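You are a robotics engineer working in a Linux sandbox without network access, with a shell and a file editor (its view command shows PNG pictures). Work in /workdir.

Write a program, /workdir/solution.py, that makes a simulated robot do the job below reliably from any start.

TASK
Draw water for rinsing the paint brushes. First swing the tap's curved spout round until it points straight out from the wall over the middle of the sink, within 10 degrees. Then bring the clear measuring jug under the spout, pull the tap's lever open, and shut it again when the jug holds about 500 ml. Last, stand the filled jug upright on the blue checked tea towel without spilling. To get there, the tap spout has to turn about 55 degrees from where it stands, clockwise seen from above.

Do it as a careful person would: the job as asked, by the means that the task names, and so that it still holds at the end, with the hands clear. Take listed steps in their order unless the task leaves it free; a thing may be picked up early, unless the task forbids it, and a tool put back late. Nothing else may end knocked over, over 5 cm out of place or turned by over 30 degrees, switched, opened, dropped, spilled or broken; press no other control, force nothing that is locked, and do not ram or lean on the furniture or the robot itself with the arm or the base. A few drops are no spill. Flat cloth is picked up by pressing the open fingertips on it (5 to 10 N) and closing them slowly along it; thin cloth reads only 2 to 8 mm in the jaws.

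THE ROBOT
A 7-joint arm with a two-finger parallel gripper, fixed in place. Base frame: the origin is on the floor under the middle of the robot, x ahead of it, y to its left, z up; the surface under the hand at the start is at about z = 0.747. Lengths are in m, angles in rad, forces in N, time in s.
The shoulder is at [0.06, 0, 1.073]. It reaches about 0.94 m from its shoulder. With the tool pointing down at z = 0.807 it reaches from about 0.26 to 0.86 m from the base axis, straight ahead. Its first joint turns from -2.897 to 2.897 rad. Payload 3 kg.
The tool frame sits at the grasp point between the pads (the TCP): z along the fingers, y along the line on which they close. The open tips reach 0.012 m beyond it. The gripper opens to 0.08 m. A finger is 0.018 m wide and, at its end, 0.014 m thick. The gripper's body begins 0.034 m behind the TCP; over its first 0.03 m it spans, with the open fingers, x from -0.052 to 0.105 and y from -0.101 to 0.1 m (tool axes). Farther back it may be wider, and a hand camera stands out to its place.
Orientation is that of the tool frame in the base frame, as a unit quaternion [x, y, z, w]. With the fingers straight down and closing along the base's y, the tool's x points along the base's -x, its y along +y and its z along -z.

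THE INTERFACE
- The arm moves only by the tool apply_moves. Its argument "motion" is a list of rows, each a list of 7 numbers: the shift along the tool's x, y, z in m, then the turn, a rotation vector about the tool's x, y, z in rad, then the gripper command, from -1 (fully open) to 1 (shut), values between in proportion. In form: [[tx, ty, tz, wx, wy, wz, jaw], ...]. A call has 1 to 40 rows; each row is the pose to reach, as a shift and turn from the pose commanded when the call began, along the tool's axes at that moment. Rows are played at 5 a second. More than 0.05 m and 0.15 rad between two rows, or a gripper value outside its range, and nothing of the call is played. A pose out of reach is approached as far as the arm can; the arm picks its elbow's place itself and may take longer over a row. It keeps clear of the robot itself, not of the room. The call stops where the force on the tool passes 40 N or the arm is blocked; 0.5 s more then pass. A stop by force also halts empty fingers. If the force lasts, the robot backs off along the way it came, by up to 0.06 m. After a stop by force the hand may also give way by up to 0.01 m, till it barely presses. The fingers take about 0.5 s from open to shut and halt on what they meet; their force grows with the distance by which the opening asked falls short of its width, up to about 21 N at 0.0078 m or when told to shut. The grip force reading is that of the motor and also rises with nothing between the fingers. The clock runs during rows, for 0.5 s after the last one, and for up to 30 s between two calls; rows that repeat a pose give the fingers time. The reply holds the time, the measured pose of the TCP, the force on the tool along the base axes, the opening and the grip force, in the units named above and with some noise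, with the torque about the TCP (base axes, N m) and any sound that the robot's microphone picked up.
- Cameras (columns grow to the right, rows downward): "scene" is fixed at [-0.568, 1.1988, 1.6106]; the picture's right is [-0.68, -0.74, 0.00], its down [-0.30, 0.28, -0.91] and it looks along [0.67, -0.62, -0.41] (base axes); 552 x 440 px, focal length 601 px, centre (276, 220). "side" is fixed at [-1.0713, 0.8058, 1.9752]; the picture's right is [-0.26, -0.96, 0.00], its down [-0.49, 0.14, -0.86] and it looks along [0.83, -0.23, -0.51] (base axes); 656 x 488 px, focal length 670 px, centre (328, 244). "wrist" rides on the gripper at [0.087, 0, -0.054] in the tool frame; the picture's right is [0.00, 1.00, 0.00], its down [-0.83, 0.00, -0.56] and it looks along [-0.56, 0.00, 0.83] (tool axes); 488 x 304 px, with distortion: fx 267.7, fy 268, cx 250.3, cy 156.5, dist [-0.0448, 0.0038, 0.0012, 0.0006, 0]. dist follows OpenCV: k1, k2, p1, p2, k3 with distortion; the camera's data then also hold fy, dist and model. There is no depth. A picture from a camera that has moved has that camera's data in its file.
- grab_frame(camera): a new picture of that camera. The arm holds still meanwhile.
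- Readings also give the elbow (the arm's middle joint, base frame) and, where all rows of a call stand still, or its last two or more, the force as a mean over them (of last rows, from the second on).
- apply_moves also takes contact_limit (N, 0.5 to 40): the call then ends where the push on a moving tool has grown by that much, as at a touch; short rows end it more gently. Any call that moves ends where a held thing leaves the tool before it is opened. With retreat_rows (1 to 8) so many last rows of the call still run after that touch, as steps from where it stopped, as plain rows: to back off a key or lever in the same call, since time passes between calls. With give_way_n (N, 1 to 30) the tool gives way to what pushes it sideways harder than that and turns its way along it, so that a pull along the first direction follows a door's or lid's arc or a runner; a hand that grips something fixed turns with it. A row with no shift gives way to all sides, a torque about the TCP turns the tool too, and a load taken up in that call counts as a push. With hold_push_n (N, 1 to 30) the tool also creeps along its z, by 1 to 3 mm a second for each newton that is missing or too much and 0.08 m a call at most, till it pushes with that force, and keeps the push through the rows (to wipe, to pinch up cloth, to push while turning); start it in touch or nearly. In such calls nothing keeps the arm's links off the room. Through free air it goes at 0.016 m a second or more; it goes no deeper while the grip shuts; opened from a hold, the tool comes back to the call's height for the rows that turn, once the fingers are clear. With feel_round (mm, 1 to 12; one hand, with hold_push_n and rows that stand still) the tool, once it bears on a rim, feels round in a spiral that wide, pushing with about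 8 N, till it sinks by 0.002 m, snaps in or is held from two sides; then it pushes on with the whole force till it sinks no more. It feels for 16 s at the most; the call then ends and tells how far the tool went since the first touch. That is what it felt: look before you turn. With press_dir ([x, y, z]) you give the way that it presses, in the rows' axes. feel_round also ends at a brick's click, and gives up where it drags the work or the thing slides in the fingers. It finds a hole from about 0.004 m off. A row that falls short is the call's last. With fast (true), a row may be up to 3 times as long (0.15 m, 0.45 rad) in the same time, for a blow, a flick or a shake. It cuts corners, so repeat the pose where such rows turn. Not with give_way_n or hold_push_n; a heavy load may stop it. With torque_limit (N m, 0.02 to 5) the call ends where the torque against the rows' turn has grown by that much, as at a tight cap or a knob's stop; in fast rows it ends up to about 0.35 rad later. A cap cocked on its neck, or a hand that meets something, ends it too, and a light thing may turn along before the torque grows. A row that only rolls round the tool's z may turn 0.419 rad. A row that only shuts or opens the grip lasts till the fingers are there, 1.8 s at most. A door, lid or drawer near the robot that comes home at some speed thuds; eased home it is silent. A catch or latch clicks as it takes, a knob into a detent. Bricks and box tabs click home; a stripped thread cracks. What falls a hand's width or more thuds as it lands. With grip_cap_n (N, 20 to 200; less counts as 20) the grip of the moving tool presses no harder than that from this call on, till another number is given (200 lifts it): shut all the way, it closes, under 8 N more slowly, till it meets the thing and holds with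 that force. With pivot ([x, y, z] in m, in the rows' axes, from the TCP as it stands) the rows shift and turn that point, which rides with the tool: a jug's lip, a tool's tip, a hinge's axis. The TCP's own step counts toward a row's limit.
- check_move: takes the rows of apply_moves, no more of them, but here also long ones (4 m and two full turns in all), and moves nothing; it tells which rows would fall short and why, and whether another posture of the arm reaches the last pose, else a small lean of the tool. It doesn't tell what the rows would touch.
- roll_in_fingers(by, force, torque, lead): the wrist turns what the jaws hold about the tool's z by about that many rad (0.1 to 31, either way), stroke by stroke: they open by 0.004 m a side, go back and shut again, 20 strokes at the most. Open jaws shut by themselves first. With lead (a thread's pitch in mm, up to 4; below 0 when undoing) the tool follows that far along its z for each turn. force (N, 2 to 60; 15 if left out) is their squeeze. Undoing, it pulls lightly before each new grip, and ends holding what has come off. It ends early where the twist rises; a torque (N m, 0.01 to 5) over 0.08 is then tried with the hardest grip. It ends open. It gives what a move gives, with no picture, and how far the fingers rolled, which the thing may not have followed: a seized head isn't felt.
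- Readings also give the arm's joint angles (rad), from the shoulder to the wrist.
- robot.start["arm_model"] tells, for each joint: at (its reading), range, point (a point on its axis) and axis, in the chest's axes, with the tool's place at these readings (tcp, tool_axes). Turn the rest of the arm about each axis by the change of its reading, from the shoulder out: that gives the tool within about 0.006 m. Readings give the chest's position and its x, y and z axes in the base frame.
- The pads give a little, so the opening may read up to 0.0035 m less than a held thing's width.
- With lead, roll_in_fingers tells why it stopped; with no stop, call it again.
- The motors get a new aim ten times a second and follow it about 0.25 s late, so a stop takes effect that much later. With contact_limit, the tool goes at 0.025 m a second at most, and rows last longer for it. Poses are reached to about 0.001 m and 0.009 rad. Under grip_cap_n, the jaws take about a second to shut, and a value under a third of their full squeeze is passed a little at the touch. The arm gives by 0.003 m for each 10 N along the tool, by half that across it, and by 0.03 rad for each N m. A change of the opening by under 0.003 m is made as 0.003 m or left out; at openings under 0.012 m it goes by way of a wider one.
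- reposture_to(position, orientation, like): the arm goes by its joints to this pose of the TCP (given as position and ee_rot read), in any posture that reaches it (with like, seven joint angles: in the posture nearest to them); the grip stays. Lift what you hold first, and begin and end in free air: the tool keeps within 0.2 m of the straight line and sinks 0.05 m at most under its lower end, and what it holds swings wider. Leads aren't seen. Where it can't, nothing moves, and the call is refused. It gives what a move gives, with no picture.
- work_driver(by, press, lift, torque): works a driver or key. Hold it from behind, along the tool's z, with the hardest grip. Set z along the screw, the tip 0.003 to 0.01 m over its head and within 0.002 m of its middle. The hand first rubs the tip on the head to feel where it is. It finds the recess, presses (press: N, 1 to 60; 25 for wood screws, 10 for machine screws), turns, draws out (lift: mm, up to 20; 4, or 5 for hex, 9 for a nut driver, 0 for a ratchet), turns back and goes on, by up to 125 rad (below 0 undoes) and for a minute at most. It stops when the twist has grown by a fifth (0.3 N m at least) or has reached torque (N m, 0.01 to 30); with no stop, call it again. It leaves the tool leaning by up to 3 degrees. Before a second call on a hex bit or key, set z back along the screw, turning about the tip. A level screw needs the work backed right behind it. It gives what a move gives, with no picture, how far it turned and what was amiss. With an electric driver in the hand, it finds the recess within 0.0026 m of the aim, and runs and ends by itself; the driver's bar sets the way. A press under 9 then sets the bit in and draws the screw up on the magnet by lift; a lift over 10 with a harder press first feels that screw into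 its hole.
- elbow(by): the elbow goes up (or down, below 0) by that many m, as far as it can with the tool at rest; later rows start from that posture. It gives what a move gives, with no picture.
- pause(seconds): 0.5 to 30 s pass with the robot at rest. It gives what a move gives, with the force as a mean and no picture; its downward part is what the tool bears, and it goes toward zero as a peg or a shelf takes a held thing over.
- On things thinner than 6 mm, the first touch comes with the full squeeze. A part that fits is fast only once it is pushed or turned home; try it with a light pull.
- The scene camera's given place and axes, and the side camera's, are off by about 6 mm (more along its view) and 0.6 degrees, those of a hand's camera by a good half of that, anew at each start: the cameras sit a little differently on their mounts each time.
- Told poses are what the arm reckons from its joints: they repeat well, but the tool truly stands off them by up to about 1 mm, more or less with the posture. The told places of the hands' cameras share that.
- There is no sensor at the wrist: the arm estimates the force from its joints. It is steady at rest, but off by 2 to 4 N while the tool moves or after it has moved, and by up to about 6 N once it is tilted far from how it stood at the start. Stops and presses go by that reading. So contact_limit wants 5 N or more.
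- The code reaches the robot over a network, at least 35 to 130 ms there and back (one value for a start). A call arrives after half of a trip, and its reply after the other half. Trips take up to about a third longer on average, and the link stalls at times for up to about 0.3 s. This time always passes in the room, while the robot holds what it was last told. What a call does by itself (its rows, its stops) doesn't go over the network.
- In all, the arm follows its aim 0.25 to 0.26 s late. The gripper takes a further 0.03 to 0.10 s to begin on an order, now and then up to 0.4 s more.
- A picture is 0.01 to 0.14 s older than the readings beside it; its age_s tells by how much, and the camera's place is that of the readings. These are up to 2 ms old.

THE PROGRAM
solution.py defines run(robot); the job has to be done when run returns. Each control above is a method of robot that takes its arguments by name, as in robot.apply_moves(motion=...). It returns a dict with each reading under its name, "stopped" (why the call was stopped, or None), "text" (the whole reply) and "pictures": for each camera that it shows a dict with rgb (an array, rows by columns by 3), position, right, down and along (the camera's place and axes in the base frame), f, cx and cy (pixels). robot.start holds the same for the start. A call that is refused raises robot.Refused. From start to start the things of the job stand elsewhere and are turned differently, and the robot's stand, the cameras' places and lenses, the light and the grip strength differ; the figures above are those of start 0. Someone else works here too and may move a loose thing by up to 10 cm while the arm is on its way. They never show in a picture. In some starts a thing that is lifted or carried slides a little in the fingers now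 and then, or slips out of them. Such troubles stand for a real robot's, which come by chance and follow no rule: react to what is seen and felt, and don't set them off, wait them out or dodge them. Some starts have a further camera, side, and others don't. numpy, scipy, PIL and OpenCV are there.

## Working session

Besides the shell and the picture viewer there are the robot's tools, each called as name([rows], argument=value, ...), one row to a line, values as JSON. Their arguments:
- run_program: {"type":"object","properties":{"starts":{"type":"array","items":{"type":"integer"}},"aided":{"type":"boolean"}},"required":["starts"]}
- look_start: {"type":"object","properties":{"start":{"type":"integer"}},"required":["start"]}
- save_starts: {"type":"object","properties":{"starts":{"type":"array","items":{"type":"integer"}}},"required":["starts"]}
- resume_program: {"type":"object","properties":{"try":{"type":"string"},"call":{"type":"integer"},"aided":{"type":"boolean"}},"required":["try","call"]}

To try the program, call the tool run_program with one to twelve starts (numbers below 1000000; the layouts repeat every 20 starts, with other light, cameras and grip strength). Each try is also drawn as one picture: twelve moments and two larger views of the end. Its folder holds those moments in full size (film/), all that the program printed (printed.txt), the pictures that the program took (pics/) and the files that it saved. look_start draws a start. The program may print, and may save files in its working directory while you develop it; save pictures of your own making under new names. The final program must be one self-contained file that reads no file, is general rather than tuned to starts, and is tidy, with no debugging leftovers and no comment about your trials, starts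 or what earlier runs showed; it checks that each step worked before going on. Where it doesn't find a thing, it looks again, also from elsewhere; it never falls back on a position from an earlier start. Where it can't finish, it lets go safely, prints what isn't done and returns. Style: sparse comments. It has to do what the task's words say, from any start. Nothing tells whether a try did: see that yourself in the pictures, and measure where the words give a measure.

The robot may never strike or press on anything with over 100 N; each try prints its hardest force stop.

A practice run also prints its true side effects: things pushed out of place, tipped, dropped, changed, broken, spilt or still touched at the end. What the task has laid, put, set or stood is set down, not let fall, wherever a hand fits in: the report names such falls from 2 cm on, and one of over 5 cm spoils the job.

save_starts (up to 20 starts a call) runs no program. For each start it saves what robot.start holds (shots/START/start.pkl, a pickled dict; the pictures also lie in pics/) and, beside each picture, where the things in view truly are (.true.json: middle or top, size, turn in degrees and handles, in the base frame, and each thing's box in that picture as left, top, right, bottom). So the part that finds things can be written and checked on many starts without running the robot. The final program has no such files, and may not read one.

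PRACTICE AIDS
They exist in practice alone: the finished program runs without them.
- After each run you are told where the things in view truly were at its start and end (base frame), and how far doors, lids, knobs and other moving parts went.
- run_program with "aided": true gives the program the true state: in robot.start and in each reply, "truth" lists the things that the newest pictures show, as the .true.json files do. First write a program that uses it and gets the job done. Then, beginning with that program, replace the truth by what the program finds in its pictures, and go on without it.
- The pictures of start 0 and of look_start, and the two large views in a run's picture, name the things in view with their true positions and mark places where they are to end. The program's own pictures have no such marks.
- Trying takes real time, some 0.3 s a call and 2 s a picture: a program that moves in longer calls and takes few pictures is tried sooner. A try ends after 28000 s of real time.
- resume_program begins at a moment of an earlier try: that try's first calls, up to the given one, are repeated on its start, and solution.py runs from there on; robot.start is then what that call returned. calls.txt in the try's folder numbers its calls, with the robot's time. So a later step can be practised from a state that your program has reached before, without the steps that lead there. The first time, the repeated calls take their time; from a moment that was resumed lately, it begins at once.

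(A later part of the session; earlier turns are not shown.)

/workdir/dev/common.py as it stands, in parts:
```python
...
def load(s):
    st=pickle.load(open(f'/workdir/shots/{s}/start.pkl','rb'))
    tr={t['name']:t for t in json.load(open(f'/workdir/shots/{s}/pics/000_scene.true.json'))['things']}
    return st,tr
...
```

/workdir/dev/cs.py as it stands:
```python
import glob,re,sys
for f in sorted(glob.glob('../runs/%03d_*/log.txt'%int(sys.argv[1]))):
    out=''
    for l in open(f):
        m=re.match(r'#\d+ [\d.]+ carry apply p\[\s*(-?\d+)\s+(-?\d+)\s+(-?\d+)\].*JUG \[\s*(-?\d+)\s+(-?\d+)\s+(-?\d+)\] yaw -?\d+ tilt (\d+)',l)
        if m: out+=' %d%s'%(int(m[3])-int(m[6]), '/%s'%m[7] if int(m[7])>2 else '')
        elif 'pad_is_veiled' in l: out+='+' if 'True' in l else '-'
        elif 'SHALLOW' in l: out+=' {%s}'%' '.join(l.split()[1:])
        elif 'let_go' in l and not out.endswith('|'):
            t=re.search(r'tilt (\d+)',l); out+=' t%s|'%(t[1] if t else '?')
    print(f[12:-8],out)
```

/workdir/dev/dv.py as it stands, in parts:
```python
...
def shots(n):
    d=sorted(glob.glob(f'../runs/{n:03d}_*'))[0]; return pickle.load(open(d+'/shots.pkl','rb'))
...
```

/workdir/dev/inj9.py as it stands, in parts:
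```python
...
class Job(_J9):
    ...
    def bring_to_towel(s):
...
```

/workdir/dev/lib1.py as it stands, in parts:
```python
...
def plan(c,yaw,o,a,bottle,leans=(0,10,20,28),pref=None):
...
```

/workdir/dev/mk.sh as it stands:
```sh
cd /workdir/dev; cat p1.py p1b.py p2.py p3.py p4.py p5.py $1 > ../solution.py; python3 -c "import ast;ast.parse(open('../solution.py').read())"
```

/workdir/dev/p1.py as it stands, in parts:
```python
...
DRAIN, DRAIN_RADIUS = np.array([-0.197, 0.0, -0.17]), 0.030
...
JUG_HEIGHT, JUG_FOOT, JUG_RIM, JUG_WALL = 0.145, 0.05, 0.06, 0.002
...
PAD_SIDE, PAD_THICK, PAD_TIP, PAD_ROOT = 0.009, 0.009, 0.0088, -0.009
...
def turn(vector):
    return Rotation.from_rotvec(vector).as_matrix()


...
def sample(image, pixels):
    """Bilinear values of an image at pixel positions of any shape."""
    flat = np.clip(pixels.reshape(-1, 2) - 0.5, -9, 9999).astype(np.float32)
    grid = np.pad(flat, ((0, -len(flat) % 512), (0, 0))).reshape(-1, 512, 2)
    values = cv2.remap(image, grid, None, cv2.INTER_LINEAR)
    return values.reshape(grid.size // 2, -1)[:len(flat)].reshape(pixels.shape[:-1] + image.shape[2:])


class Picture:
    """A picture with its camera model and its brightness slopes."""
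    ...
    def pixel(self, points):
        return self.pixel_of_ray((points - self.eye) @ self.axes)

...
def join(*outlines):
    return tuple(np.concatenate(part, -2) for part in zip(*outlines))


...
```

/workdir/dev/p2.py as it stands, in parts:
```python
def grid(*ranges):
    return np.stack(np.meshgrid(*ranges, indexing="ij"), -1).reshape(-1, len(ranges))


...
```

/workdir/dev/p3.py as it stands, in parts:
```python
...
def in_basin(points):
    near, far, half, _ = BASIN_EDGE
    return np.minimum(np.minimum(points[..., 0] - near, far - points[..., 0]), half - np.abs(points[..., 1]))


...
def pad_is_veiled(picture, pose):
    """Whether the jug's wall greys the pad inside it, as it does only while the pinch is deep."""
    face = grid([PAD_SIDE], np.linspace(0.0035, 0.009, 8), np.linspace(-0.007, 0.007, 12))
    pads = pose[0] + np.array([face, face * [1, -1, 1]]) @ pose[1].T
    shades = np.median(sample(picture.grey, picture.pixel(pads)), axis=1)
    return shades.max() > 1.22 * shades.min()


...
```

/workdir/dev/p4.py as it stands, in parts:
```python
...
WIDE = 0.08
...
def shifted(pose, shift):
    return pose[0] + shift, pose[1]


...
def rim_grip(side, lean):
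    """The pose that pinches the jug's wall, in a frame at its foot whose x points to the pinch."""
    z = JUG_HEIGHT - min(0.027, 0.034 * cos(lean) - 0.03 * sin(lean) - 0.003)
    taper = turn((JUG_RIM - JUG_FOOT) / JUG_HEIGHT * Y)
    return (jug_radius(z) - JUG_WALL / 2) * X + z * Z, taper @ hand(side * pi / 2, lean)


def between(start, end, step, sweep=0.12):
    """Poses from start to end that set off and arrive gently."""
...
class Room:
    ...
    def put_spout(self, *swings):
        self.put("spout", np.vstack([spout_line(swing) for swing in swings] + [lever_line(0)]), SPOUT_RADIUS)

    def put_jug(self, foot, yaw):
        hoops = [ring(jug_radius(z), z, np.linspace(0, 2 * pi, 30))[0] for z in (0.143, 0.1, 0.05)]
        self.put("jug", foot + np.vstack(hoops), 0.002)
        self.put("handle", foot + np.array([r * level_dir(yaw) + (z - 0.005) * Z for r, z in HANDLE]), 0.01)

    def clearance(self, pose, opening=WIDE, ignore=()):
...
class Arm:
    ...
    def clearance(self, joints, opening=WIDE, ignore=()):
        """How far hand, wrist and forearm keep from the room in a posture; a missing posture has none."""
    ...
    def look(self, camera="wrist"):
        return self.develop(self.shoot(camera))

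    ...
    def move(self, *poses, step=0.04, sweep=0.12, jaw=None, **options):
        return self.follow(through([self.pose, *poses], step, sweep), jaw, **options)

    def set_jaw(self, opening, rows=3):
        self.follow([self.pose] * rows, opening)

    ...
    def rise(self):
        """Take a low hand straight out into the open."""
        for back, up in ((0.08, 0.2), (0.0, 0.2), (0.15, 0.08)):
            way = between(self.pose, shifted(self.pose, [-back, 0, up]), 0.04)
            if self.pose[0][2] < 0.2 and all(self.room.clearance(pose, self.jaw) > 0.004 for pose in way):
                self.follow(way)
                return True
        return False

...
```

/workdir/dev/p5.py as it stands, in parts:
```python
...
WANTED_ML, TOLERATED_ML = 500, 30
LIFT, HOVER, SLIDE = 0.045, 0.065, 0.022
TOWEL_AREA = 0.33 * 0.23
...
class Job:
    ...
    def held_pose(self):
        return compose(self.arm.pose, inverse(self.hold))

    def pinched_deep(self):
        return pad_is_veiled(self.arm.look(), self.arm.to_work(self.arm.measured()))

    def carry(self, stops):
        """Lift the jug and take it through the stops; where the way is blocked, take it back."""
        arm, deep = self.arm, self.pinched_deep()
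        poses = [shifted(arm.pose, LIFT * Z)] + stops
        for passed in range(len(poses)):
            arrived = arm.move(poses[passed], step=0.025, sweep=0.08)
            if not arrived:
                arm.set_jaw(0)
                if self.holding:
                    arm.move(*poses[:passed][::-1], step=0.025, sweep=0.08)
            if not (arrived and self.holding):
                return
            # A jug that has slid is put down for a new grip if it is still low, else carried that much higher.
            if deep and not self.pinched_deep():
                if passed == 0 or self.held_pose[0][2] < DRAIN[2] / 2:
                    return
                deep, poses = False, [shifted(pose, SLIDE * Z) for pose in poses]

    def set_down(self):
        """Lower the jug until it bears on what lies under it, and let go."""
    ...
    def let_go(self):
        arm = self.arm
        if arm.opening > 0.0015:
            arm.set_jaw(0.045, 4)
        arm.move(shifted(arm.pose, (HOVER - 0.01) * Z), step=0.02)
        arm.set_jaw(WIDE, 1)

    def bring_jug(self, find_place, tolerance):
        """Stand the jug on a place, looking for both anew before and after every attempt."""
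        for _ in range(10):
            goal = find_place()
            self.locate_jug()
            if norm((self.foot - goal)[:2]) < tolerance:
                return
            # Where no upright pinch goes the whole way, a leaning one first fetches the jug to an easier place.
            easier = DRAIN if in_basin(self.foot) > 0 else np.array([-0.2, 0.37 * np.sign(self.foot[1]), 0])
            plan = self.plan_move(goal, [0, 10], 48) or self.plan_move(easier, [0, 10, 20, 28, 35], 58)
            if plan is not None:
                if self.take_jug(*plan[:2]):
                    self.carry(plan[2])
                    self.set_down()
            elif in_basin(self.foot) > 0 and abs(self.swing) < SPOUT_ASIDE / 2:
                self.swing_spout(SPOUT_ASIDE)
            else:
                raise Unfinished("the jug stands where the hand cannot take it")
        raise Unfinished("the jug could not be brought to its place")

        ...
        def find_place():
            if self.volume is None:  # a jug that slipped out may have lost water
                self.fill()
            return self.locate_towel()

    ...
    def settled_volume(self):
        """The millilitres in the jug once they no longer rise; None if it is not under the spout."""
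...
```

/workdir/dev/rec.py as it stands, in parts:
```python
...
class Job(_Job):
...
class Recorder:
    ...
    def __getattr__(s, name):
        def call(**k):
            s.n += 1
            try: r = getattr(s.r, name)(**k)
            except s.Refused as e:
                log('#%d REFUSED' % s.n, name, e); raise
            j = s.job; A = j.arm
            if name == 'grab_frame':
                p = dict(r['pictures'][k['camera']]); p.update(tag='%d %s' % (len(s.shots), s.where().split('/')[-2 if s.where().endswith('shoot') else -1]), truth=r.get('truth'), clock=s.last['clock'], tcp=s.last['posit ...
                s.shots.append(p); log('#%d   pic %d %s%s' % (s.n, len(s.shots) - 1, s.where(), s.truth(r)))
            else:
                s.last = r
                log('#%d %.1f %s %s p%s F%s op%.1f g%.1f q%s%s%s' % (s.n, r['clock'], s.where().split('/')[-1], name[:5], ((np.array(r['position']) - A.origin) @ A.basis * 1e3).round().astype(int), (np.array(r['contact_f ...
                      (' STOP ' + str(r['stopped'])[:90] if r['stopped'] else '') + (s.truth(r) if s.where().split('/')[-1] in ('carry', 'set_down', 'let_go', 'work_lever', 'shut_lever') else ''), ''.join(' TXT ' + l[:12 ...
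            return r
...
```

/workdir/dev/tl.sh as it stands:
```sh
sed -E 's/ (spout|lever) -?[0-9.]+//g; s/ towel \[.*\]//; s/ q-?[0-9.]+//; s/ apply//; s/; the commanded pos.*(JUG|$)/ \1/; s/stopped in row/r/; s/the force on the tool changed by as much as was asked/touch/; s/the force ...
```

```bash
cd /workdir/dev; cat t22.py | head -40; cat common.py | head -30; wc -l p4.py p5.py
```

```text
from t9 import *
import sys,time
rng=np.random.default_rng(int(sys.argv[1]))
def fake(A):
    def swing_to(pose,joints):
        A.aim=A.to_base(pose); A.reading=dict(A.reading); A.reading['joint angles']=joints; A.n+=1; return True
    A.swing_to=swing_to; A.shoot=lambda camera='wrist':None; A.develop=lambda s:None; A.n=0
TOWEL=np.array([-.347,.553,.004])
def attempt(J,A,goal,start):
    A.swing_to(start,A.posture(start)); A.n=0; J.room.put_jug(J.foot,J.yaw)
    try: J.view_of(J.foot+.07*Z,55,.3)
    except Unfinished: return 'NOVIEW%s'%J.foot[:2].round(2)
    t=time.process_time(); g=J.plan_move(goal,[0,10],48); tag=''
    if g is None: tag='S'; g=J.plan_move(DRAIN if in_basin(J.foot)>0 else np.array([-.2,.37,0]),[0,10,20,28,35],58); tag='S%d,%.0fs,'%(round(1e3*(.145-g[1][0][2])) if g else 0,time.process_time()-t)
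    if g is None and in_basin(J.foot)>0 and J.swing==0:
        J.swing=SPOUT_ASIDE; J.room.put_spout(J.swing); r='A'+attempt(J,A,goal,viewpoint(np.array(SPOUT_VIEWS[0][0]),*SPOUT_VIEWS[0][1:])); J.swing=0.; J.room.put_spout(0.); return r
    if g is None: return 'FAIL%s/%d'%(J.foot[:2].round(2),np.degrees(J.yaw))
    if not A.travel(compose(upright(J.foot+HOVER*Z,g[0]),g[1])): return 'NOTRAVEL%s/%d'%(J.foot[:2].round(2),np.degrees(J.yaw))
    return tag+str(A.n)
for s in map(int,sys.argv[2:]):
    J,A=setup(s); fake(A); f0=J.foot.copy(); y0=J.yaw; row=[]; sv=viewpoint(np.array(SURVEY_VIEWS[0][0]),*SURVEY_VIEWS[0][1:])
    for k in range(1):
        J.foot=f0.copy(); J.yaw=y0
        if k:
            while True:
                J.foot=f0+level_dir(np.array(rng.uniform(0,7)))*.1
                if J.foot[1]>.32 and J.foot[0]<0.0 and norm(J.foot-[-.07,.62,0])>.15: break
            J.yaw=rng.uniform(0,7)
        row.append(attempt(J,A,DRAIN,sv))
    row.append('| sink')
    for k in range(14):
        J.foot=DRAIN+level_dir(np.array(rng.uniform(-1.6,1.6) if k<10 else rng.uniform(0,7)))*(rng.uniform(.06,.1) if k>1 else 0); J.foot[0]=min(J.foot[0],-.052-.055); J.yaw=rng.uniform(0,7)
        row.append(attempt(J,A,DRAIN if k%2 and k>1 else TOWEL,WATCH if k%2 and k>1 else sv))
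    row.append('| towel')
    for k in range(3):
        J.foot=TOWEL*[1,1,0]+level_dir(np.array(rng.uniform(0,7)))*.1; J.yaw=rng.uniform(0,7)
        row.append(attempt(J,A,TOWEL,sv))
    J.foot=DRAIN; J.room.put_jug(J.foot,0.)
    print(s,*row,'watch %.0f'%(1e3*A.clearance(A.posture(WATCH))),flush=True)
import pickle, json, numpy as np, cv2, glob, os
np.set_printoptions(precision=4, suppress=True, linewidth=200)
def load(s):
    st=pickle.load(open(f'/workdir/shots/{s}/start.pkl','rb'))
    tr={t['name']:t for t in json.load(open(f'/workdir/shots/{s}/pics/000_scene.true.json'))['things']}
    return st,tr
def sheet(ims,cols,path,labels=None,size=None):
    if size is None: size=(max(i.shape[1] for i in ims),max(i.shape[0] for i in ims))
    rows=(len(ims)+cols-1)//cols
    out=np.zeros((rows*size[1],cols*size[0],3),np.uint8)
    for k,im in enumerate(ims):
        if im.ndim==2: im=np.dstack([im]*3)
        sc=min(size[0]/im.shape[1],size[1]/im.shape[0])
        if sc!=1: im=cv2.resize(im,(int(im.shape[1]*sc),int(im.shape[0]*sc)),interpolation=cv2.INTER_AREA if sc<1 else cv2.INTER_CUBIC)
        im=np.ascontiguousarray(im).copy()
        if labels is not None: cv2.putText(im,str(labels[k]),(4,16),0,0.55,(255,255,0),2)
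        r,c=divmod(k,cols)
        out[r*size[1]:r*size[1]+im.shape[0],c*size[0]:c*size[0]+im.shape[1]]=im
    cv2.imwrite(path,out[:,:,::-1])
def proj(p,P):
    P=np.asarray(P,float); d=P-np.asarray(p['position'])
    z=d@np.asarray(p['along']); x=d@np.asarray(p['right'])/z; y=d@np.asarray(p['down'])/z
    if 'dist' in p:
        k1,k2,p1,p2,k3=p['dist']; r2=x*x+y*y; g=1+k1*r2+k2*r2*r2+k3*r2**3
        x,y=x*g+2*p1*x*y+p2*(r2+2*x*x), y*g+p1*(r2+2*y*y)+2*p2*x*y
    return np.stack([p['cx']+p['f']*x,p['cy']+p.get('fy',p['f'])*y],-1)
def frame(tr):
    t=tr['tap spout']; d=np.array(t['handles'][0])-t['pivot']
    a=np.degrees(np.arctan2(d[1],d[0]))-t['now']+180
    a=np.radians(round(a/45)*45)
  299 p4.py
  444 p5.py
  743 total
```

```bash
cd /workdir/dev; cat > t50.py <<'E'
import sys,glob,pickle,numpy as np
src=''.join(open(f).read() for f in ['p1.py','p1b.py','p2.py','p3.py','p4.py','p5.py']); exec(src)
rows=[]
for f in sorted(glob.glob('../runs/03[2-8]_*/shots.pkl')):
    S=pickle.load(open(f,'rb')); first=None; prev=-9
    for i,p in enumerate(S):
        if 'pinched_deep' not in p['where']: continue
        T=p['truth']; T=T['things'] if isinstance(T,dict) else T
        J=[t for t in T if t['name']=='measuring jug']
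        if not J: continue
        pic=Picture(p); pic.axes=pic.axes@p['mount'][1].T; pic.eye=pic.eye-pic.axes@p['mount'][0]
        pose=np.array(p['tcp']),Rotation.from_quat(p['rot']).as_matrix()
        face = grid([PAD_SIDE], np.linspace(0.0035, 0.009, 8), np.linspace(-0.007, 0.007, 12))
        pads = pose[0] + np.array([face, face * [1, -1, 1]]) @ pose[1].T
        sh=np.median(sample(pic.grey,pic.pixel(pads)),axis=1); r=sh.max()/sh.min()
        if i!=prev+1: first=r
        prev=i
        rows.append((1e3*(p['tcp'][2]-J[0]['foot_top_z'][0]),r,first,p['opening']*1e3,J[0]['tilt'],f[8:-10]))
R=np.array([r[:5] for r in rows])
for lo,hi in ((0,125),(125,130),(130,135),(135,140),(140,146),(146,300)):
    m=(R[:,0]>=lo)&(R[:,0]<hi)&(R[:,2]>1.22)
    if m.any(): print(lo,hi,m.sum(),'ratio',np.percentile(R[m,1],[0,2,10,50,90,100]).round(2),'rel',np.percentile((R[m,1]-1)/(R[m,2]-1),[0,2,10,50,90,100]).round(2))
m=(R[:,0]<130)&(R[:,1]<1.26); print([(round(r[0]),round(float(r[1]),2),round(float(r[2]),2),r[5]) for r,k in zip(rows,m) if k])
m=(R[:,0]>138)&(R[:,2]<1.22); print('shallow from start',np.percentile(R[m,1],[0,50,90,100]).round(2))
print('opening when tilt<9',np.percentile(R[R[:,4]<9,3],[50,99,100]))
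E
python3 t50.py; grep -E "carry apply" ../runs/039_start204/log.txt | sh tl.sh | awk '{for(i=1;i<=NF;i++) if($i~/^op/) o=$i; printf "%s/%s ", o, $NF}'
```

```text
0 125 177 ratio [1.19 1.21 1.53 2.21 2.86 3.94] rel [0.13 0.19 0.37 0.97 1.5  2.76]
125 130 29 ratio [1.28 1.3  1.49 2.12 2.64 2.74] rel [0.17 0.28 0.58 0.86 1.41 1.69]
130 135 22 ratio [1.25 1.26 1.31 2.09 2.41 2.68] rel [0.15 0.15 0.32 0.83 1.56 1.62]
135 140 9 ratio [1.27 1.27 1.29 2.07 2.29 2.29] rel [0.17 0.2  0.31 0.68 0.94 1.25]
140 146 1 ratio [1.03 1.03 1.03 1.03 1.03 1.03] rel [0.03 0.03 0.03 0.03 0.03 0.03]
146 300 2 ratio [1.01 1.01 1.01 1.01 1.02 1.02] rel [0.01 0.01 0.01 0.01 0.01 0.01]
[(119, 1.24, 2.37, '032_start42'), (120, 1.24, 2.5, '032_start46'), (119, 1.25, 2.21, '034_start119'), (121, 1.25, 1.33, '038_start33'), (124, 1.22, 2.64, '038_start39'), (124, 1.23, 1.82, '038_start39'), (123, 1.23, 2.64, '038_start39'), (125, 1.21, 1.87, '038_start39'), (123, 1.21, 1.87, '038_start39'), (124, 1.19, 1.87, '038_start39'), (120, 1.2, 1.92, '038_start39')]
shallow from start [1.   1.01 1.03 1.04]
opening when tilt<9 [3.1 5.  5. ]
op4.3/3 op3.5/4 op3.0/6 op3.0/6 op3.0/7 op6.3/11 op6.3/11 op6.3/11 op7.0/13 op7.0/13 op6.7/12 op6.7/12 op6.7/12 op6.7/12 op6.7/12 op6.7/12 op6.5/13 op6.5/12 op10.3/0 op0.0/0 op7.3/12 op7.3/12 op7.5/11 op7.0/12 op6.7/11 op7.0/11 op7.0/11 op7.0/10 op0.0/tool op0.0/0 op5.0/8 op5.0/7 op5.3/8 op20.3/82 op0.0/86 
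```

```bash
cd /workdir/dev; sed -i "s#runs/03\[2-8\]_#runs/0*_#" t50.py; cat >> t50.py <<'E'
m=R[:,0]>136; print(sorted((round(r[0]),round(float(r[1]),2)) for r,k in zip(rows,m) if k and r[1]>1.05))
print(m.sum())
E
python3 t50.py | cut -c1-900
```

```text
Traceback (most recent call last):
  File "/workdir/dev/t50.py", line 7, in <module>
    if 'pinched_deep' not in p['where']: continue
                             ~^^^^^^^^^
KeyError: 'where'
```

```bash
cd /workdir/dev; sed -i "s#p\['where'\]#p.get('where','')#" t50.py; python3 t50.py | cut -c1-900 | grep -v "start39"; grep -l "1\.2[0-9]*" t4*.py | tr '\n' ' '
```

```text
0 125 177 ratio [1.19 1.21 1.53 2.21 2.86 3.94] rel [0.13 0.19 0.37 0.97 1.5  2.76]
125 130 29 ratio [1.28 1.3  1.49 2.12 2.64 2.74] rel [0.17 0.28 0.58 0.86 1.41 1.69]
130 135 22 ratio [1.25 1.26 1.31 2.09 2.41 2.68] rel [0.15 0.15 0.32 0.83 1.56 1.62]
135 140 9 ratio [1.27 1.27 1.29 2.07 2.29 2.29] rel [0.17 0.2  0.31 0.68 0.94 1.25]
140 146 1 ratio [1.03 1.03 1.03 1.03 1.03 1.03] rel [0.03 0.03 0.03 0.03 0.03 0.03]
146 300 2 ratio [1.01 1.01 1.01 1.01 1.02 1.02] rel [0.01 0.01 0.01 0.01 0.01 0.01]
shallow from start [1.   1.01 1.03 1.04]
opening when tilt<9 [3.1 5.  5. ]
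[(136, 1.69), (136, 2.07), (136, 2.08), (137, 1.27), (137, 2.29)]
37
```

```bash
cd /workdir/dev; python3 - <<'E'
import re
def sub(f,a,b):
    s=open(f).read(); assert s.count(a)==1,(f,a,s.count(a)); open(f,'w').write(s.replace(a,b))
sub('p3.py',"1.22 * shades.min()","1.15 * shades.min()")
sub('p4.py','''        for back, up in ((0.08, 0.2), (0.0, 0.2), (0.15, 0.08)):
            way = between(self.pose, shifted(self.pose, [-back, 0, up]), 0.04)
            if self.pose[0][2] < 0.2 and all(self.room.clearance(pose, self.jaw) > 0.004 for pose in way):
''','''        need = min(0.004, self.room.clearance(self.pose, self.jaw) - 0.001)
        for back, up in ((0.08, 0.2), (0.0, 0.2), (0.15, 0.08), (0.08, 0.03)):
            way = between(self.pose, shifted(self.pose, [-back, 0, up]), 0.04)
            if self.pose[0][2] < 0.2 and all(self.room.clearance(pose, self.jaw) > need for pose in way):
''')
sub('p5.py','''    def carry(self, stops):
        """Lift the jug and take it through the stops; where the way is blocked, take it back."""
        arm, deep = self.arm, self.pinched_deep()
        poses = [shifted(arm.pose, LIFT * Z)] + stops
        for passed in range(len(poses)):
            arrived = arm.move(poses[passed], step=0.025, sweep=0.08)
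            if not arrived:
                arm.set_jaw(0)
                if self.holding:
                    arm.move(*poses[:passed][::-1], step=0.025, sweep=0.08)
            if not (arrived and self.holding):
                return
            # A jug that has slid is put down for a new grip if it is still low, else carried that much higher.
            if deep and not self.pinched_deep():
                if passed == 0 or self.held_pose[0][2] < DRAIN[2] / 2:
                    return
                deep, poses = False, [shifted(pose, SLIDE * Z) for pose in poses]
''','''    def carry(self, stops, may_regrip):
        """Lift the jug and take it through the stops, as far as that goes well."""
        arm, deep = self.arm, self.pinched_deep()
        poses = [shifted(arm.pose, LIFT * Z)] + stops
        for passed in range(len(poses)):
            if not (arm.move(poses[passed], step=0.025, sweep=0.08) and self.holding):
                self.steady_jug(poses[:passed][::-1])
                return
            # A jug that has slid is put down for a new grip if it is still low, else carried that much higher.
            if deep and not self.pinched_deep():
                if may_regrip and (passed == 0 or self.held_pose[0][2] < DRAIN[2] / 2):
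                    return
                deep, poses = False, [shifted(pose, SLIDE * Z) for pose in poses]

    def steady_jug(self, way_back):
        """Right a jug that has swung in the pinch, or take a blocked one back to where it can stand."""
        arm = self.arm
        arm.set_jaw(0)
        foot, facing = self.held_pose
        if arm.opening > PRIED_OPEN:  # it leans on the far edge of its foot, so the rim is drawn back over the foot
            for reach in (0.08, 0.04):
                pose = shifted(arm.pose, reach * (facing[:, 0] - 0.2 * Z))
                if self.room.clearance(pose, 0.02, ["jug", "handle"]) > 0.005:
                    arm.move(pose, step=0.015)
                    return
        elif self.holding and (abs(in_basin(foot)) < JUG_FOOT or self.pinched_deep()):
            arm.move(*way_back, step=0.025, sweep=0.08)
''')
sub('p5.py','''        arm.move(shifted(arm.pose, (HOVER - 0.01) * Z), step=0.02)
        arm.set_jaw(WIDE, 1)
''','''        rise = self.foot[2] + JUG_HEIGHT + 0.028 - arm.pose[0][2]
        if rise > 0:
            arm.move(shifted(arm.pose, rise * Z), step=0.02)
        arm.set_jaw(WIDE, 1)
''')
sub('p5.py','''        for _ in range(10):
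            goal = find_place()''','''        for attempt in range(10):
            goal = find_place()''')
sub('p5.py',"self.carry(plan[2])","self.carry(plan[2], may_regrip=attempt < 6)")
sub('p5.py',"LIFT, HOVER, SLIDE = 0.045, 0.065, 0.022","LIFT, HOVER, SLIDE, PRIED_OPEN = 0.045, 0.065, 0.022, 0.0085")
E
python3 - <<'E'
import pickle,numpy as np
np.set_printoptions(precision=6)
for r in ('039_start202','038_start33'):
    S=pickle.load(open('/workdir/runs/%s/shots.pkl'%r,'rb')); p=S[-1]
    h=[q['hold'] for q in S if q['hold'] is not None]
    print(r,p['origin'].tolist(),float(np.arctan2(p['basis'][1,0],p['basis'][0,0])), h[-1] if h else None)
E
grep -n "take_jug" ../runs/039_start202/log.txt | tail -3 | cut -c1-200
```

```text
039_start202 [0.6540169047520107, 0.5147241025381595, 0.9113518691173431] 0.7860998938058881 None
038_start33 [0.6555523597298951, 0.5147070858359578, 0.9110529784468248] 0.7845362622878234 (array([0.057138, 0.      , 0.118   ]), array([[-2.215168e-16,  9.976228e-01, -6.891086e-02],
       [ 1.000000e+00,  2.220446e-16,  0.000000e+00],
       [ 1.530128e-17, -6.891086e-02, -9.976228e-01]]))
254:#141 166.1 take_jug apply p[-254   -2    3] F[0 0 0] op50.0 g0.1 q0.1
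255:#142 168.8 take_jug apply p[-254   -3  -53] F[2 0 1] op50.0 g0.0 q0.0
256:#143 170.8 take_jug apply p[-254   -3  -52] F[3 0 2] op2.8 g25.0 q0.0
```

```bash
cd /workdir/dev; cat > inj10.py <<'E'

WANTED_ML = 820
def _run(robot):
    job = Job(robot); A = job.arm
    A.origin, A.basis = np.array([0.6540169, 0.5147241, 0.9113519]), turn(0.7861 * Z)
    A.jaw = 0; job.swing = 0.0; job.room.put_spout(0.0); job.volume = 820
    def off(side):
        job.hold = rim_grip(side, 0); return norm(job.held_pose[0][:2] - DRAIN[:2])
    off(min((1, -1), key=off)); job.foot = DRAIN.copy(); job.yaw = radians(124); job.room.put_jug(job.foot, job.yaw)
    job.steady_jug([]); job.set_down(); A.look()
    print(job.settled_volume(), job.foot)
E
sed -i "s/in ('carry', 'set_down'/in ('carry', 'steady_jug', 'set_down'/" rec.py; sh mk.sh "rec.py inj10.py"
```

```text
(no output)
```

resume_program(try="039_start202", call=145, aided=true)

```text
start 202: the program ran to its end; ended at 190 s after 12 calls; force stops 1, the hardest at 40 N; side effects: none; picture: runs/040_start202/film.png
truly, at the start (base frame, m): tap spout middle [0.67, 0.438, 1.182], turned to 55.0 degrees (shut 0.0, open 60.0); measuring jug middle [0.315, 0.687, 0.982], turned -167.0 degrees; tea towel middle [0.021, 0.655, 0.913], its own corners [[0.22, 0.692, 0.911], [0.215, 0.694, 0.913], [0.211, 0.689, 0.914], [0.208, 0.686, 0.916]], 26% lying open
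truly, at the end (base frame, m): tap spout middle [0.601, 0.459, 1.182], turned to 0.3 degrees (shut 0.0, open 60.0); measuring jug middle [0.398, 0.333, 0.812], turned 168.0 degrees; tea towel middle [0.021, 0.655, 0.913], its own corners [[0.22, 0.692, 0.911], [0.215, 0.694, 0.913], [0.211, 0.689, 0.914], [0.208, 0.686, 0.916]], 26% lying open; tap lever middle [0.698, 0.473, 0.982], turned to -0.0 degrees (shut 0.0, open 40.0); plug middle [0.518, 0.645, 0.926], turned -45.0 degrees
truly, parts that move: tap spout turns from 0 (shut) to 60 (open) degrees: 55 at the start, 0.3 to 55 on the way, 0.3 at the end; tap lever turns from 0 (shut) to 40 (open) degrees: -0 at the start, -0 to 28.3 on the way, -0 at the end; spray bottle trigger turns from 0 (shut) to 20 (open) degrees: -0 at the start, -0 to -0 on the way, -0 at the end
None [-0.30130882  0.04395547 -0.17245178]
```

```bash
cd /workdir/dev; ls -d ../runs/04*; cat ../runs/040*/log.txt | sh tl.sh | head -20
```

```text
../runs/040_start202
#1 174.7 steady_jug p[-280 41 10] F[2 1 5] op9.8 g23.5 JUG [-278 38 -197] yaw 117 tilt 40
#2 177.9 steady_jug p[-359 42 -8] F[0 0 0] op4.2 g24.9 JUG [-314 39 -177] yaw 123 tilt 10
#3 180.3 set_down p[-359 42 -23] F[0 1 0] op2.8 g25.8 STOP r 9: touch 
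#4 181.6 set_down p[-359 42 -23] F[0 0 1] op2.8 g25.1 STOP r 4: touch 
#5 182.9 set_down p[-359 42 -23] F[1 1 0] op2.8 g25.3 STOP r 4: touch 
#6 185.2 let_go p[-360 41 -26] F[0 0 0] op44.4 g0.1 JUG [-302 39 -170] yaw 123 tilt 0
#7 186.2 let_go p[-360 42 0] F[3 0 2] op44.4 g0.1 JUG [-302 39 -170] yaw 123 tilt 0
#8 187.1 let_go p[-360 42 1] F[3 0 1] op79.6 g0.2 JUG [-302 39 -170] yaw 123 tilt 0
#9 pic 0 JUG [-302 39 -170] yaw 123 tilt 0
#10 188.8 settled_volume repos p[-272 -75 21] F[-1 0 -2] op79.6 g0.0
#11 190.3 settled_volume pause p[-272 -75 22] F[ 0 0 -1] op79.6 g0.1
#12 pic 1 settled_volume JUG [-302 39 -170] yaw 123 tilt 0
 = find_jug (array([-300.8, 43.7, -173. ]), 0.35)
 = find_jug (array([-300.8, 44.7, -173. ]), 0.37)
 = find_handle 124
 = fit_jug [-301.3 44. -172.5]
FRAME ERR [-1.6 1.2 1.4] -0.04
```

```bash
cd /workdir/dev; cat > inj8.py <<'E'

# recovery test: the full jug carried to and fro
_J8 = Job
class Job(_J8):
    def check_all(s):
        for _ in range(3):
            s.bring_jug(lambda: DRAIN, 0.015)
            s.bring_to_towel()
E
sh mk.sh "rec.py inj8.py"
```

```text
(no output)
```

run_program(starts=[200,202,203,204,33,39,47,119], aided=true)

```text
start 200: the program ran to its end; ended at 459 s after 319 calls; force stops 0; side effects: none; picture: runs/041_start200/film.png
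truly, at the start (base frame, m): tap spout middle [0.67, 0.438, 1.182], turned to 55.0 degrees (shut 0.0, open 60.0); measuring jug middle [0.344, 0.711, 0.982], turned 119.0 degrees; tea towel middle [0.021, 0.655, 0.913], its own corners [[0.22, 0.692, 0.911], [0.215, 0.694, 0.913], [0.211, 0.689, 0.914], [0.208, 0.686, 0.916]], 26% lying open
truly, at the end (base frame, m): tap spout middle [0.601, 0.46, 1.182], turned to -0.2 degrees (shut 0.0, open 60.0); measuring jug middle [0.006, 0.672, 0.986], turned 150.0 degrees; tea towel middle [0.021, 0.655, 0.913], its own corners [[0.22, 0.692, 0.911], [0.215, 0.694, 0.913], [0.211, 0.689, 0.914], [0.208, 0.686, 0.916]], 26% lying open; spray bottle trigger middle [0.194, 0.878, 1.135], turned to -0.0 degrees (shut 0.0, open 20.0); spray bottle middle [0.168, 0.904, 1.045], turned 135.0 degrees
truly, parts that move: tap spout turns from 0 (shut) to 60 (open) degrees: 55 at the start, -0.2 to 55 on the way, -0.2 at the end; tap lever turns from 0 (shut) to 40 (open) degrees: -0 at the start, -0 to 28.1 on the way, -0 at the end; spray bottle trigger turns from 0 (shut) to 20 (open) degrees: -0 at the start, -0 to -0 on the way, -0 at the end
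Done: the jug stands on the towel with 494 ml, the spout is 0 degrees off straight.

start 202: the program ran to its end; ended at 429 s after 320 calls; force stops 0; side effects: none; picture: runs/041_start202/film.png
truly, at the start (base frame, m): tap spout middle [0.67, 0.438, 1.182], turned to 55.0 degrees (shut 0.0, open 60.0); measuring jug middle [0.315, 0.687, 0.982], turned -167.0 degrees; tea towel middle [0.021, 0.655, 0.913], its own corners [[0.22, 0.692, 0.911], [0.215, 0.694, 0.913], [0.211, 0.689, 0.914], [0.208, 0.686, 0.916]], 26% lying open
truly, at the end (base frame, m): tap spout middle [0.601, 0.459, 1.182], turned to 0.3 degrees (shut 0.0, open 60.0); measuring jug middle [0.01, 0.653, 0.986], turned -143.0 degrees; tea towel middle [0.021, 0.655, 0.913], its own corners [[0.22, 0.692, 0.911], [0.215, 0.694, 0.913], [0.211, 0.689, 0.914], [0.208, 0.686, 0.916]], 26% lying open; spray bottle trigger middle [0.194, 0.878, 1.135], turned to -0.0 degrees (shut 0.0, open 20.0); spray bottle middle [0.168, 0.904, 1.045], turned 135.0 degrees
truly, parts that move: tap spout turns from 0 (shut) to 60 (open) degrees: 55 at the start, 0.3 to 55 on the way, 0.3 at the end; tap lever turns from 0 (shut) to 40 (open) degrees: -0 at the start, -0 to 28 on the way, -0 at the end; spray bottle trigger turns from 0 (shut) to 20 (open) degrees: -0 at the start, -0 to -0 on the way, -0 at the end
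Done: the jug stands on the towel with 492 ml, the spout is 0 degrees off straight.

start 203: the program ran to its end; ended at 450 s after 322 calls; force stops 0; side effects: none; picture: runs/041_start203/film.png
truly, at the start (base frame, m): tap spout middle [0.634, 0.473, 1.182], turned to 55.0 degrees (shut 0.0, open 60.0); measuring jug middle [0.133, 0.537, 0.982], turned 28.0 degrees; tea towel middle [-0.014, 0.69, 0.913], its own corners [[0.184, 0.728, 0.911], [0.18, 0.73, 0.913], [0.176, 0.724, 0.914], [0.172, 0.721, 0.916]], 26% lying open
truly, at the end (base frame, m): tap spout middle [0.566, 0.495, 1.182], turned to 0.3 degrees (shut 0.0, open 60.0); measuring jug middle [-0.007, 0.705, 0.986], turned 40.0 degrees; tea towel middle [-0.014, 0.69, 0.913], its own corners [[0.184, 0.728, 0.911], [0.18, 0.73, 0.913], [0.176, 0.724, 0.914], [0.172, 0.721, 0.916]], 26% lying open; spray bottle trigger middle [0.159, 0.913, 1.135], turned to -0.0 degrees (shut 0.0, open 20.0); spray bottle middle [0.133, 0.939, 1.045], turned 135.0 degrees
truly, parts that move: tap spout turns from 0 (shut) to 60 (open) degrees: 55 at the start, 0.3 to 55 on the way, 0.3 at the end; tap lever turns from 0 (shut) to 40 (open) degrees: -0 at the start, -0 to 27.7 on the way, -0 at the end; spray bottle trigger turns from 0 (shut) to 20 (open) degrees: -0 at the start, -0 to -0 on the way, -0 at the end
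Done: the jug stands on the towel with 505 ml, the spout is 0 degrees off straight.

start 204: the program ran to its end; ended at 546 s after 384 calls; force stops 0; side effects: none; picture: runs/041_start204/film.png
truly, at the start (base frame, m): tap spout middle [0.705, 0.403, 1.182], turned to 55.0 degrees (shut 0.0, open 60.0); measuring jug middle [0.345, 0.654, 0.982], turned 138.0 degrees; tea towel middle [0.056, 0.62, 0.913], its own corners [[0.255, 0.657, 0.911], [0.25, 0.659, 0.913], [0.247, 0.654, 0.914], [0.243, 0.65, 0.916]], 26% lying open
truly, at the end (base frame, m): tap spout middle [0.636, 0.425, 1.182], turned to -0.4 degrees (shut 0.0, open 60.0); measuring jug middle [0.04, 0.632, 0.986], turned 147.0 degrees; tea towel middle [0.057, 0.62, 0.913], its own corners [[0.255, 0.657, 0.911], [0.25, 0.66, 0.913], [0.247, 0.654, 0.914], [0.243, 0.649, 0.916]], 26% lying open; spray bottle trigger middle [0.23, 0.842, 1.135], turned to -0.0 degrees (shut 0.0, open 20.0); spray bottle middle [0.204, 0.868, 1.045], turned 135.0 degrees
truly, parts that move: tap spout turns from 0 (shut) to 60 (open) degrees: 55 at the start, -0.4 to 55 on the way, -0.4 at the end; tap lever turns from 0 (shut) to 40 (open) degrees: -0 at the start, -0 to 28.2 on the way, -0 at the end; spray bottle trigger turns from 0 (shut) to 20 (open) degrees: -0 at the start, -0 to -0 on the way, -0 at the end
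Done: the jug stands on the towel with 494 ml, the spout is 0 degrees off straight.

start 33: the program ran to its end; ended at 638 s after 433 calls; force stops 0; side effects: none; picture: runs/041_start33/film.png
truly, at the start (base frame, m): tap spout middle [0.67, 0.438, 1.182], turned to 55.0 degrees (shut 0.0, open 60.0); measuring jug middle [0.363, 0.752, 0.982], turned 121.0 degrees; tea towel middle [0.021, 0.655, 0.913], its own corners [[0.22, 0.692, 0.911], [0.215, 0.694, 0.913], [0.211, 0.689, 0.914], [0.208, 0.686, 0.916]], 26% lying open
truly, at the end (base frame, m): tap spout middle [0.601, 0.459, 1.182], turned to 0.4 degrees (shut 0.0, open 60.0); measuring jug middle [0.029, 0.673, 0.986], turned 47.0 degrees; tea towel middle [0.021, 0.655, 0.913], its own corners [[0.22, 0.692, 0.911], [0.215, 0.694, 0.913], [0.211, 0.689, 0.914], [0.208, 0.686, 0.916]], 26% lying open; spray bottle trigger middle [0.194, 0.878, 1.135], turned to -0.0 degrees (shut 0.0, open 20.0); spray bottle middle [0.168, 0.904, 1.045], turned 135.0 degrees
truly, parts that move: tap spout turns from 0 (shut) to 60 (open) degrees: 55 at the start, 0.4 to 55 on the way, 0.4 at the end; tap lever turns from 0 (shut) to 40 (open) degrees: -0 at the start, -0 to 28 on the way, -0 at the end; spray bottle trigger turns from 0 (shut) to 20 (open) degrees: -0 at the start, -0 to -0 on the way, -0 at the end
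Done: the jug stands on the towel with 472 ml, the spout is 0 degrees off straight.

start 39: the program ran to its end; ended at 333 s after 245 calls; force stops 0; side effects: jug tipped; picture: runs/041_start39/film.png
truly, at the start (base frame, m): tap spout middle [0.67, 0.438, 1.182], turned to 55.0 degrees (shut 0.0, open 60.0); measuring jug middle [0.372, 0.743, 0.982], turned 126.0 degrees; tea towel middle [0.021, 0.655, 0.913], its own corners [[0.22, 0.692, 0.911], [0.215, 0.694, 0.913], [0.211, 0.689, 0.914], [0.208, 0.686, 0.916]], 26% lying open; spray bottle trigger middle [0.194, 0.878, 1.135], turned to -0.0 degrees (shut 0.0, open 20.0)
truly, at the end (base frame, m): tap spout middle [0.601, 0.46, 1.182], turned to 0.1 degrees (shut 0.0, open 60.0); measuring jug middle [0.37, 0.333, 0.791], turned 136.0 degrees; tea towel middle [0.021, 0.655, 0.913], its own corners [[0.22, 0.692, 0.911], [0.215, 0.694, 0.913], [0.211, 0.689, 0.914], [0.208, 0.686, 0.916]], 26% lying open
truly, parts that move: tap spout turns from 0 (shut) to 60 (open) degrees: 55 at the start, 0.1 to 55 on the way, 0.1 at the end; spray bottle trigger turns from 0 (shut) to 20 (open) degrees: -0 at the start, -0 to -0 on the way, -0 at the end; tap lever turns from 0 (shut) to 40 (open) degrees: -0 at the start, -0 to 28.2 on the way, -0 at the end
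Stopped: the jug was not found standing. Not done: the last check.

start 47: the program ran to its end; ended at 417 s after 307 calls; force stops 0; side effects: none; picture: runs/041_start47/film.png
truly, at the start (base frame, m): tap spout middle [0.733, -0.214, 1.182], turned to 55.0 degrees (shut 0.0, open 60.0); measuring jug middle [0.505, 0.232, 0.982], turned 107.0 degrees; tea towel middle [0.428, 0.398, 0.913], its own corners [[0.595, 0.284, 0.911], [0.593, 0.289, 0.913], [0.586, 0.288, 0.914], [0.582, 0.288, 0.916]], 26% lying open
truly, at the end (base frame, m): tap spout middle [0.7, -0.151, 1.182], turned to 0.6 degrees (shut 0.0, open 60.0); measuring jug middle [0.424, 0.415, 0.986], turned 126.0 degrees; tea towel middle [0.428, 0.398, 0.913], its own corners [[0.595, 0.284, 0.911], [0.593, 0.289, 0.913], [0.586, 0.288, 0.914], [0.582, 0.288, 0.916]], 26% lying open; spray bottle trigger middle [0.708, 0.433, 1.135], turned to -0.0 degrees (shut 0.0, open 20.0); spray bottle middle [0.708, 0.47, 1.045], turned 90.0 degrees
truly, parts that move: tap spout turns from 0 (shut) to 60 (open) degrees: 55 at the start, 0.6 to 55 on the way, 0.6 at the end; tap lever turns from 0 (shut) to 40 (open) degrees: -0 at the start, -0 to 28.2 on the way, -0 at the end; spray bottle trigger turns from 0 (shut) to 20 (open) degrees: -0 at the start, -0 to -0 on the way, -0 at the end
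Done: the jug stands on the towel with 498 ml, the spout is 0 degrees off straight.

start 119: the program ran to its end; ended at 513 s after 371 calls; force stops 0; side effects: none; picture: runs/041_start119/film.png
truly, at the start (base frame, m): tap spout middle [0.67, 0.438, 1.182], turned to 55.0 degrees (shut 0.0, open 60.0); measuring jug middle [0.372, 0.743, 0.982], turned 126.0 degrees; tea towel middle [0.021, 0.655, 0.913], its own corners [[0.22, 0.692, 0.911], [0.215, 0.694, 0.913], [0.211, 0.689, 0.914], [0.208, 0.686, 0.916]], 26% lying open
truly, at the end (base frame, m): tap spout middle [0.602, 0.459, 1.182], turned to 0.7 degrees (shut 0.0, open 60.0); measuring jug middle [0.009, 0.668, 0.986], turned 150.0 degrees; tea towel middle [0.021, 0.655, 0.913], its own corners [[0.22, 0.692, 0.911], [0.215, 0.694, 0.913], [0.211, 0.689, 0.914], [0.208, 0.686, 0.916]], 26% lying open; spray bottle trigger middle [0.194, 0.878, 1.135], turned to -0.0 degrees (shut 0.0, open 20.0); spray bottle middle [0.168, 0.904, 1.045], turned 135.0 degrees
truly, parts that move: tap spout turns from 0 (shut) to 60 (open) degrees: 55 at the start, 0.7 to 55 on the way, 0.7 at the end; tap lever turns from 0 (shut) to 40 (open) degrees: -0 at the start, -0 to 28.2 on the way, -0 at the end; spray bottle trigger turns from 0 (shut) to 20 (open) degrees: -0 at the start, -0 to -0 on the way, -0 at the end
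Done: the jug stands on the towel with 498 ml, the spout is 1 degrees off straight.
```

```bash
cd /workdir/dev; python3 cs.py 041
```

```text
start119 + 119+ 118+ 118+ 118+ 119+ 118+ t0|+ 119+ 118+ t0|+ 120+ 119+ 118+ 118+ 119+ t0|+ 120+ 118+ 119+ 119+ 118+ t0|+ 119+ 181 t0|+ 120+ 119+ t0|+ 120+ 119+ 118+ 118+ 118+ t0|+ 118+ 119+ 119+ 119+ 117+ t0|+ 119+ 118+ 118+ 118+ 119+ t0|+ 120+ 119+ 119+ 119+ 119+ t0|+ 119+ 119+ 118+ 119+ 119+ t0|
start200 + 119+ 119+ 119+ 120+ 118+ 118+ t0|+ 120+ 117+ 118+ 118+ 118+ t0|+ 118+ 117+ 117+ 117+ 117+ t0|+ 167/7- t0|+ 120+ 119+ 119+ 119+ 119+ t0|+ 120+ 119+ 119+ 119+ 119+ t0|+ 120+ 118+ 118+ 118+ 118+ t0|+ 118+ 117+ 116+ 116+ 115+ t0|+ 119+ 118+ 118+ 118+ 118+ t0|
start202 + 126+ 126+ 125+ 126+ 126+ 125+ t0|+ 120+ 119+ 119+ 118+ 118+ t0|+ 119+ 118+ 119+ 118+ 118+ t0|+ 119+ 118+ 118+ 118+ 118+ t0|+ 119+ 118+ 118+ 118+ 118+ t0|+ 122+ 120+ 119+ 119+ 119+ t0|+ 170/9- t0|+ 120+ 119+ 118+ 119+ 119+ t0|+ 119+ 119+ 118+ 119+ 119+ t0|
start203 + 119+ 118+ 119+ 118+ 119+ t0|+ 120+ 119+ 119+ 119+ 118+ t0|+ 119+ 118+ 118+ 119+ 118+ t0|+ 121+ 119+ 119+ 119+ 119+ t0|+ 164 t0|+ 115+ 114+ 115+ 115+ 115+ t0|+ 119+ 118+ 118+ 119+ 118+ t0|+ 120+ 119+ 119+ 118+ 119+ t0|+ 120+ 118+ 118+ 118+ 118+ t0|
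start204 + 117+ 132/4+ 133/5+ 132/5+ 135/6+ t0|+ 122+ 122+ 122+ 122+ 122+ t0|+ 121+ 120+ 121+ 121+ 120+ t0|+ 121+ 120+ 120+ 120+ 120+ t0|+ 120+ 166/4 t4|+ 125/3+ 126/3+ 126+ 126+ 125+ t0|+ 122+ 181 t0|+ 122+ 121+ t0|+ 123+ 123+ 122+ 122+ 123+ t0|+ 120+ 121+ 121+ 122+ 121+ t0|+ 122+ 121+ 121+ 119+ 121+ t0|
start33 + 118+ 118+ 118+ 119+ 119+ 119+ t0|+ 122+ 120+ 120+ 121+ 121+ t0|+ 163 t0|+ 121+ 120+ 119+ 119+ 119+ t0|+ 120+ 119+ 119+ 119+ 118+ t0|+ 120+ 119+ 119+ 119+ 119+ t0|+ 174/9- t0|+ 119+ 188/22+ 141- 142 140 t0|+ 164 t0|+ 120+ 119+ 119+ 120+ 120+ t0|+ 121+ 188 t0|+ 121+ 119+ t0|+ 122+ 121+ 121+ 124+ 128+ t0|
start39 + 119+ 119+ 119+ 119+ 119+ 120+ t0|+ 120+ 119+ 118+ 119+ 118+ t0|+ 120+ 118+ 119+ 119+ 119+ t0|+ 172/7- t0|+ 120+ 237/62 t86|
start47 + 117+ 117+ 117+ 117+ 117+ t0|+ 121+ 119+ 119+ 119+ 119+ t0|+ 123+ 122+ 121+ 122+ 122+ t0|+ 120+ 119+ 119+ 119+ 120+ t0|+ 119+ 118+ 119+ 119+ 118+ t0|+ 121+ 119+ 120+ 120+ 120+ t0|+ 121+ 119+ 120+ 120+ 121+ t0|+ 119+ 120+ 119+ 119+ 118+ t0|
```

```bash
cd /workdir/dev; grep -E "carry apply|steady_jug|let_go|set_down apply" ../runs/041_start39/log.txt | sh tl.sh | tail -n 7; echo; grep -E "carry apply|steady_jug|let_go|veiled" ../runs/041_start33/log.txt | sh tl.sh | grep -B3 -A7 "tilt 22"; echo; cat ../runs/041_*/log.txt | grep -E "carry apply" | grep -E "STOP|tilt ([7-9]|[0-9][0-9])" | sh tl.sh
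```

```text
#178 242.6 let_go p[-257 -1 -19] F[ 0 -4 -1] op44.9 g0.1 JUG [-201 -3 -170] yaw 56 tilt 0
#179 243.5 let_go p[-257 -1 2] F[ 0 -4 0] op44.9 g0.0 JUG [-201 -3 -170] yaw 56 tilt 0
#180 244.5 let_go p[-257 -1 2] F[ 0 -4 0] op79.9 g0.0 JUG [-201 -3 -170] yaw 56 tilt 0
#194 265.0 carry p[-257 -2 -8] F[ 1 -3 -6] op3.0 g27.7 JUG [-204 -4 -128] yaw 56 tilt 1
#196 266.6 carry p[-297 70 20] F[ 0 -4 -1] op0.0 g22.0 JUG [-328 67 -217] yaw 72 tilt 62
#197 267.0 steady_jug p[-297 70 18] F[ 0 -4 0] op0.0 g22.1 STOP r 1: the held thing left the tool 
#198 268.1 let_go p[-297 70 18] F[ 0 -4 0] op79.9 g0.1 JUG [-331 56 -199] yaw 91 tilt 86

 = pad_is_veiled True
#271 383.8 carry p[-256 -1 -8] F[ 1 2 -7] op2.9 g29.5 JUG [-203 -2 -127] yaw 56 tilt 1
 = pad_is_veiled True
#273 385.5 carry p[-300 70 16] F[-1 1 -9] op9.8 g23.0 JUG [-272 68 -172] yaw 58 tilt 22
 = pad_is_veiled True
#275 387.8 carry p[-309 90 163] F[ 1 0 -7] op2.9 g28.8 JUG [-255 88 22] yaw 56 tilt 0
 = pad_is_veiled False
#277 390.4 carry p[-314 250 185] F[ 3 -1 -8] op2.9 g28.9 JUG [-259 249 43] yaw 56 tilt 0
#278 393.8 carry p[-384 510 189] F[ 0 1 -5] op2.9 g28.5 JUG [-345 551 49] yaw 105 tilt 0
#282 402.6 let_go p[-383 510 142] F[ 0 1 -1] op45.4 g0.0 JUG [-345 551 3] yaw 105 tilt 0
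#283 403.6 let_go p[-384 511 172] F[ 0 -1 -1] op45.4 g0.0 JUG [-345 551 3] yaw 105 tilt 0

#195 269.0 carry p[-286 49 11] F[ 2 -1 -3] op0.0 g20.6 STOP r 4: the held thing left the tool 
#167 241.2 carry p[-254 0 -9] F[-2 0 -7] op3.0 g44.1 JUG [-206 -2 -176] yaw 56 tilt 7
#257 341.7 carry p[-382 510 165] F[-2 -1 -2] op3.6 g25.2 JUG [-349 543 -5] yaw 172 tilt 9
#202 276.5 carry p[-383 511 167] F[2 1 0] op0.0 g33.8 STOP r 3: the held thing left the tool 
#196 274.7 carry p[-341 343 164] F[ 1 -1 -2] op0.0 g16.4 STOP r 9: the held thing left the tool 
#263 373.7 carry p[-287 51 11] F[ 1 -2 -1] op0.0 g16.0 STOP r 4: the held thing left the tool 
#143 199.6 carry p[-386 509 166] F[3 1 0] op0.0 g22.4 STOP r 3: the held thing left the tool 
#248 352.3 carry p[-256 -2 -6] F[-1 1 0] op13.0 g0.4 JUG [-217 -3 -180] yaw 57 tilt 9
#273 385.5 carry p[-300 70 16] F[-1 1 -9] op9.8 g23.0 JUG [-272 68 -172] yaw 58 tilt 22
#297 422.6 carry p[-384 509 167] F[1 1 0] op0.0 g22.5 STOP r 3: the held thing left the tool 
#365 533.2 carry p[-298 71 18] F[0 1 2] op0.0 g15.5 STOP r 5: the held thing left the tool 
#173 236.1 carry p[-257 -2 -5] F[-1 -3 -2] op11.6 g1.2 JUG [-214 -2 -177] yaw 56 tilt 7
#196 266.6 carry p[-297 70 20] F[ 0 -4 -1] op0.0 g22.0 JUG [-328 67 -217] yaw 72 tilt 62
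```

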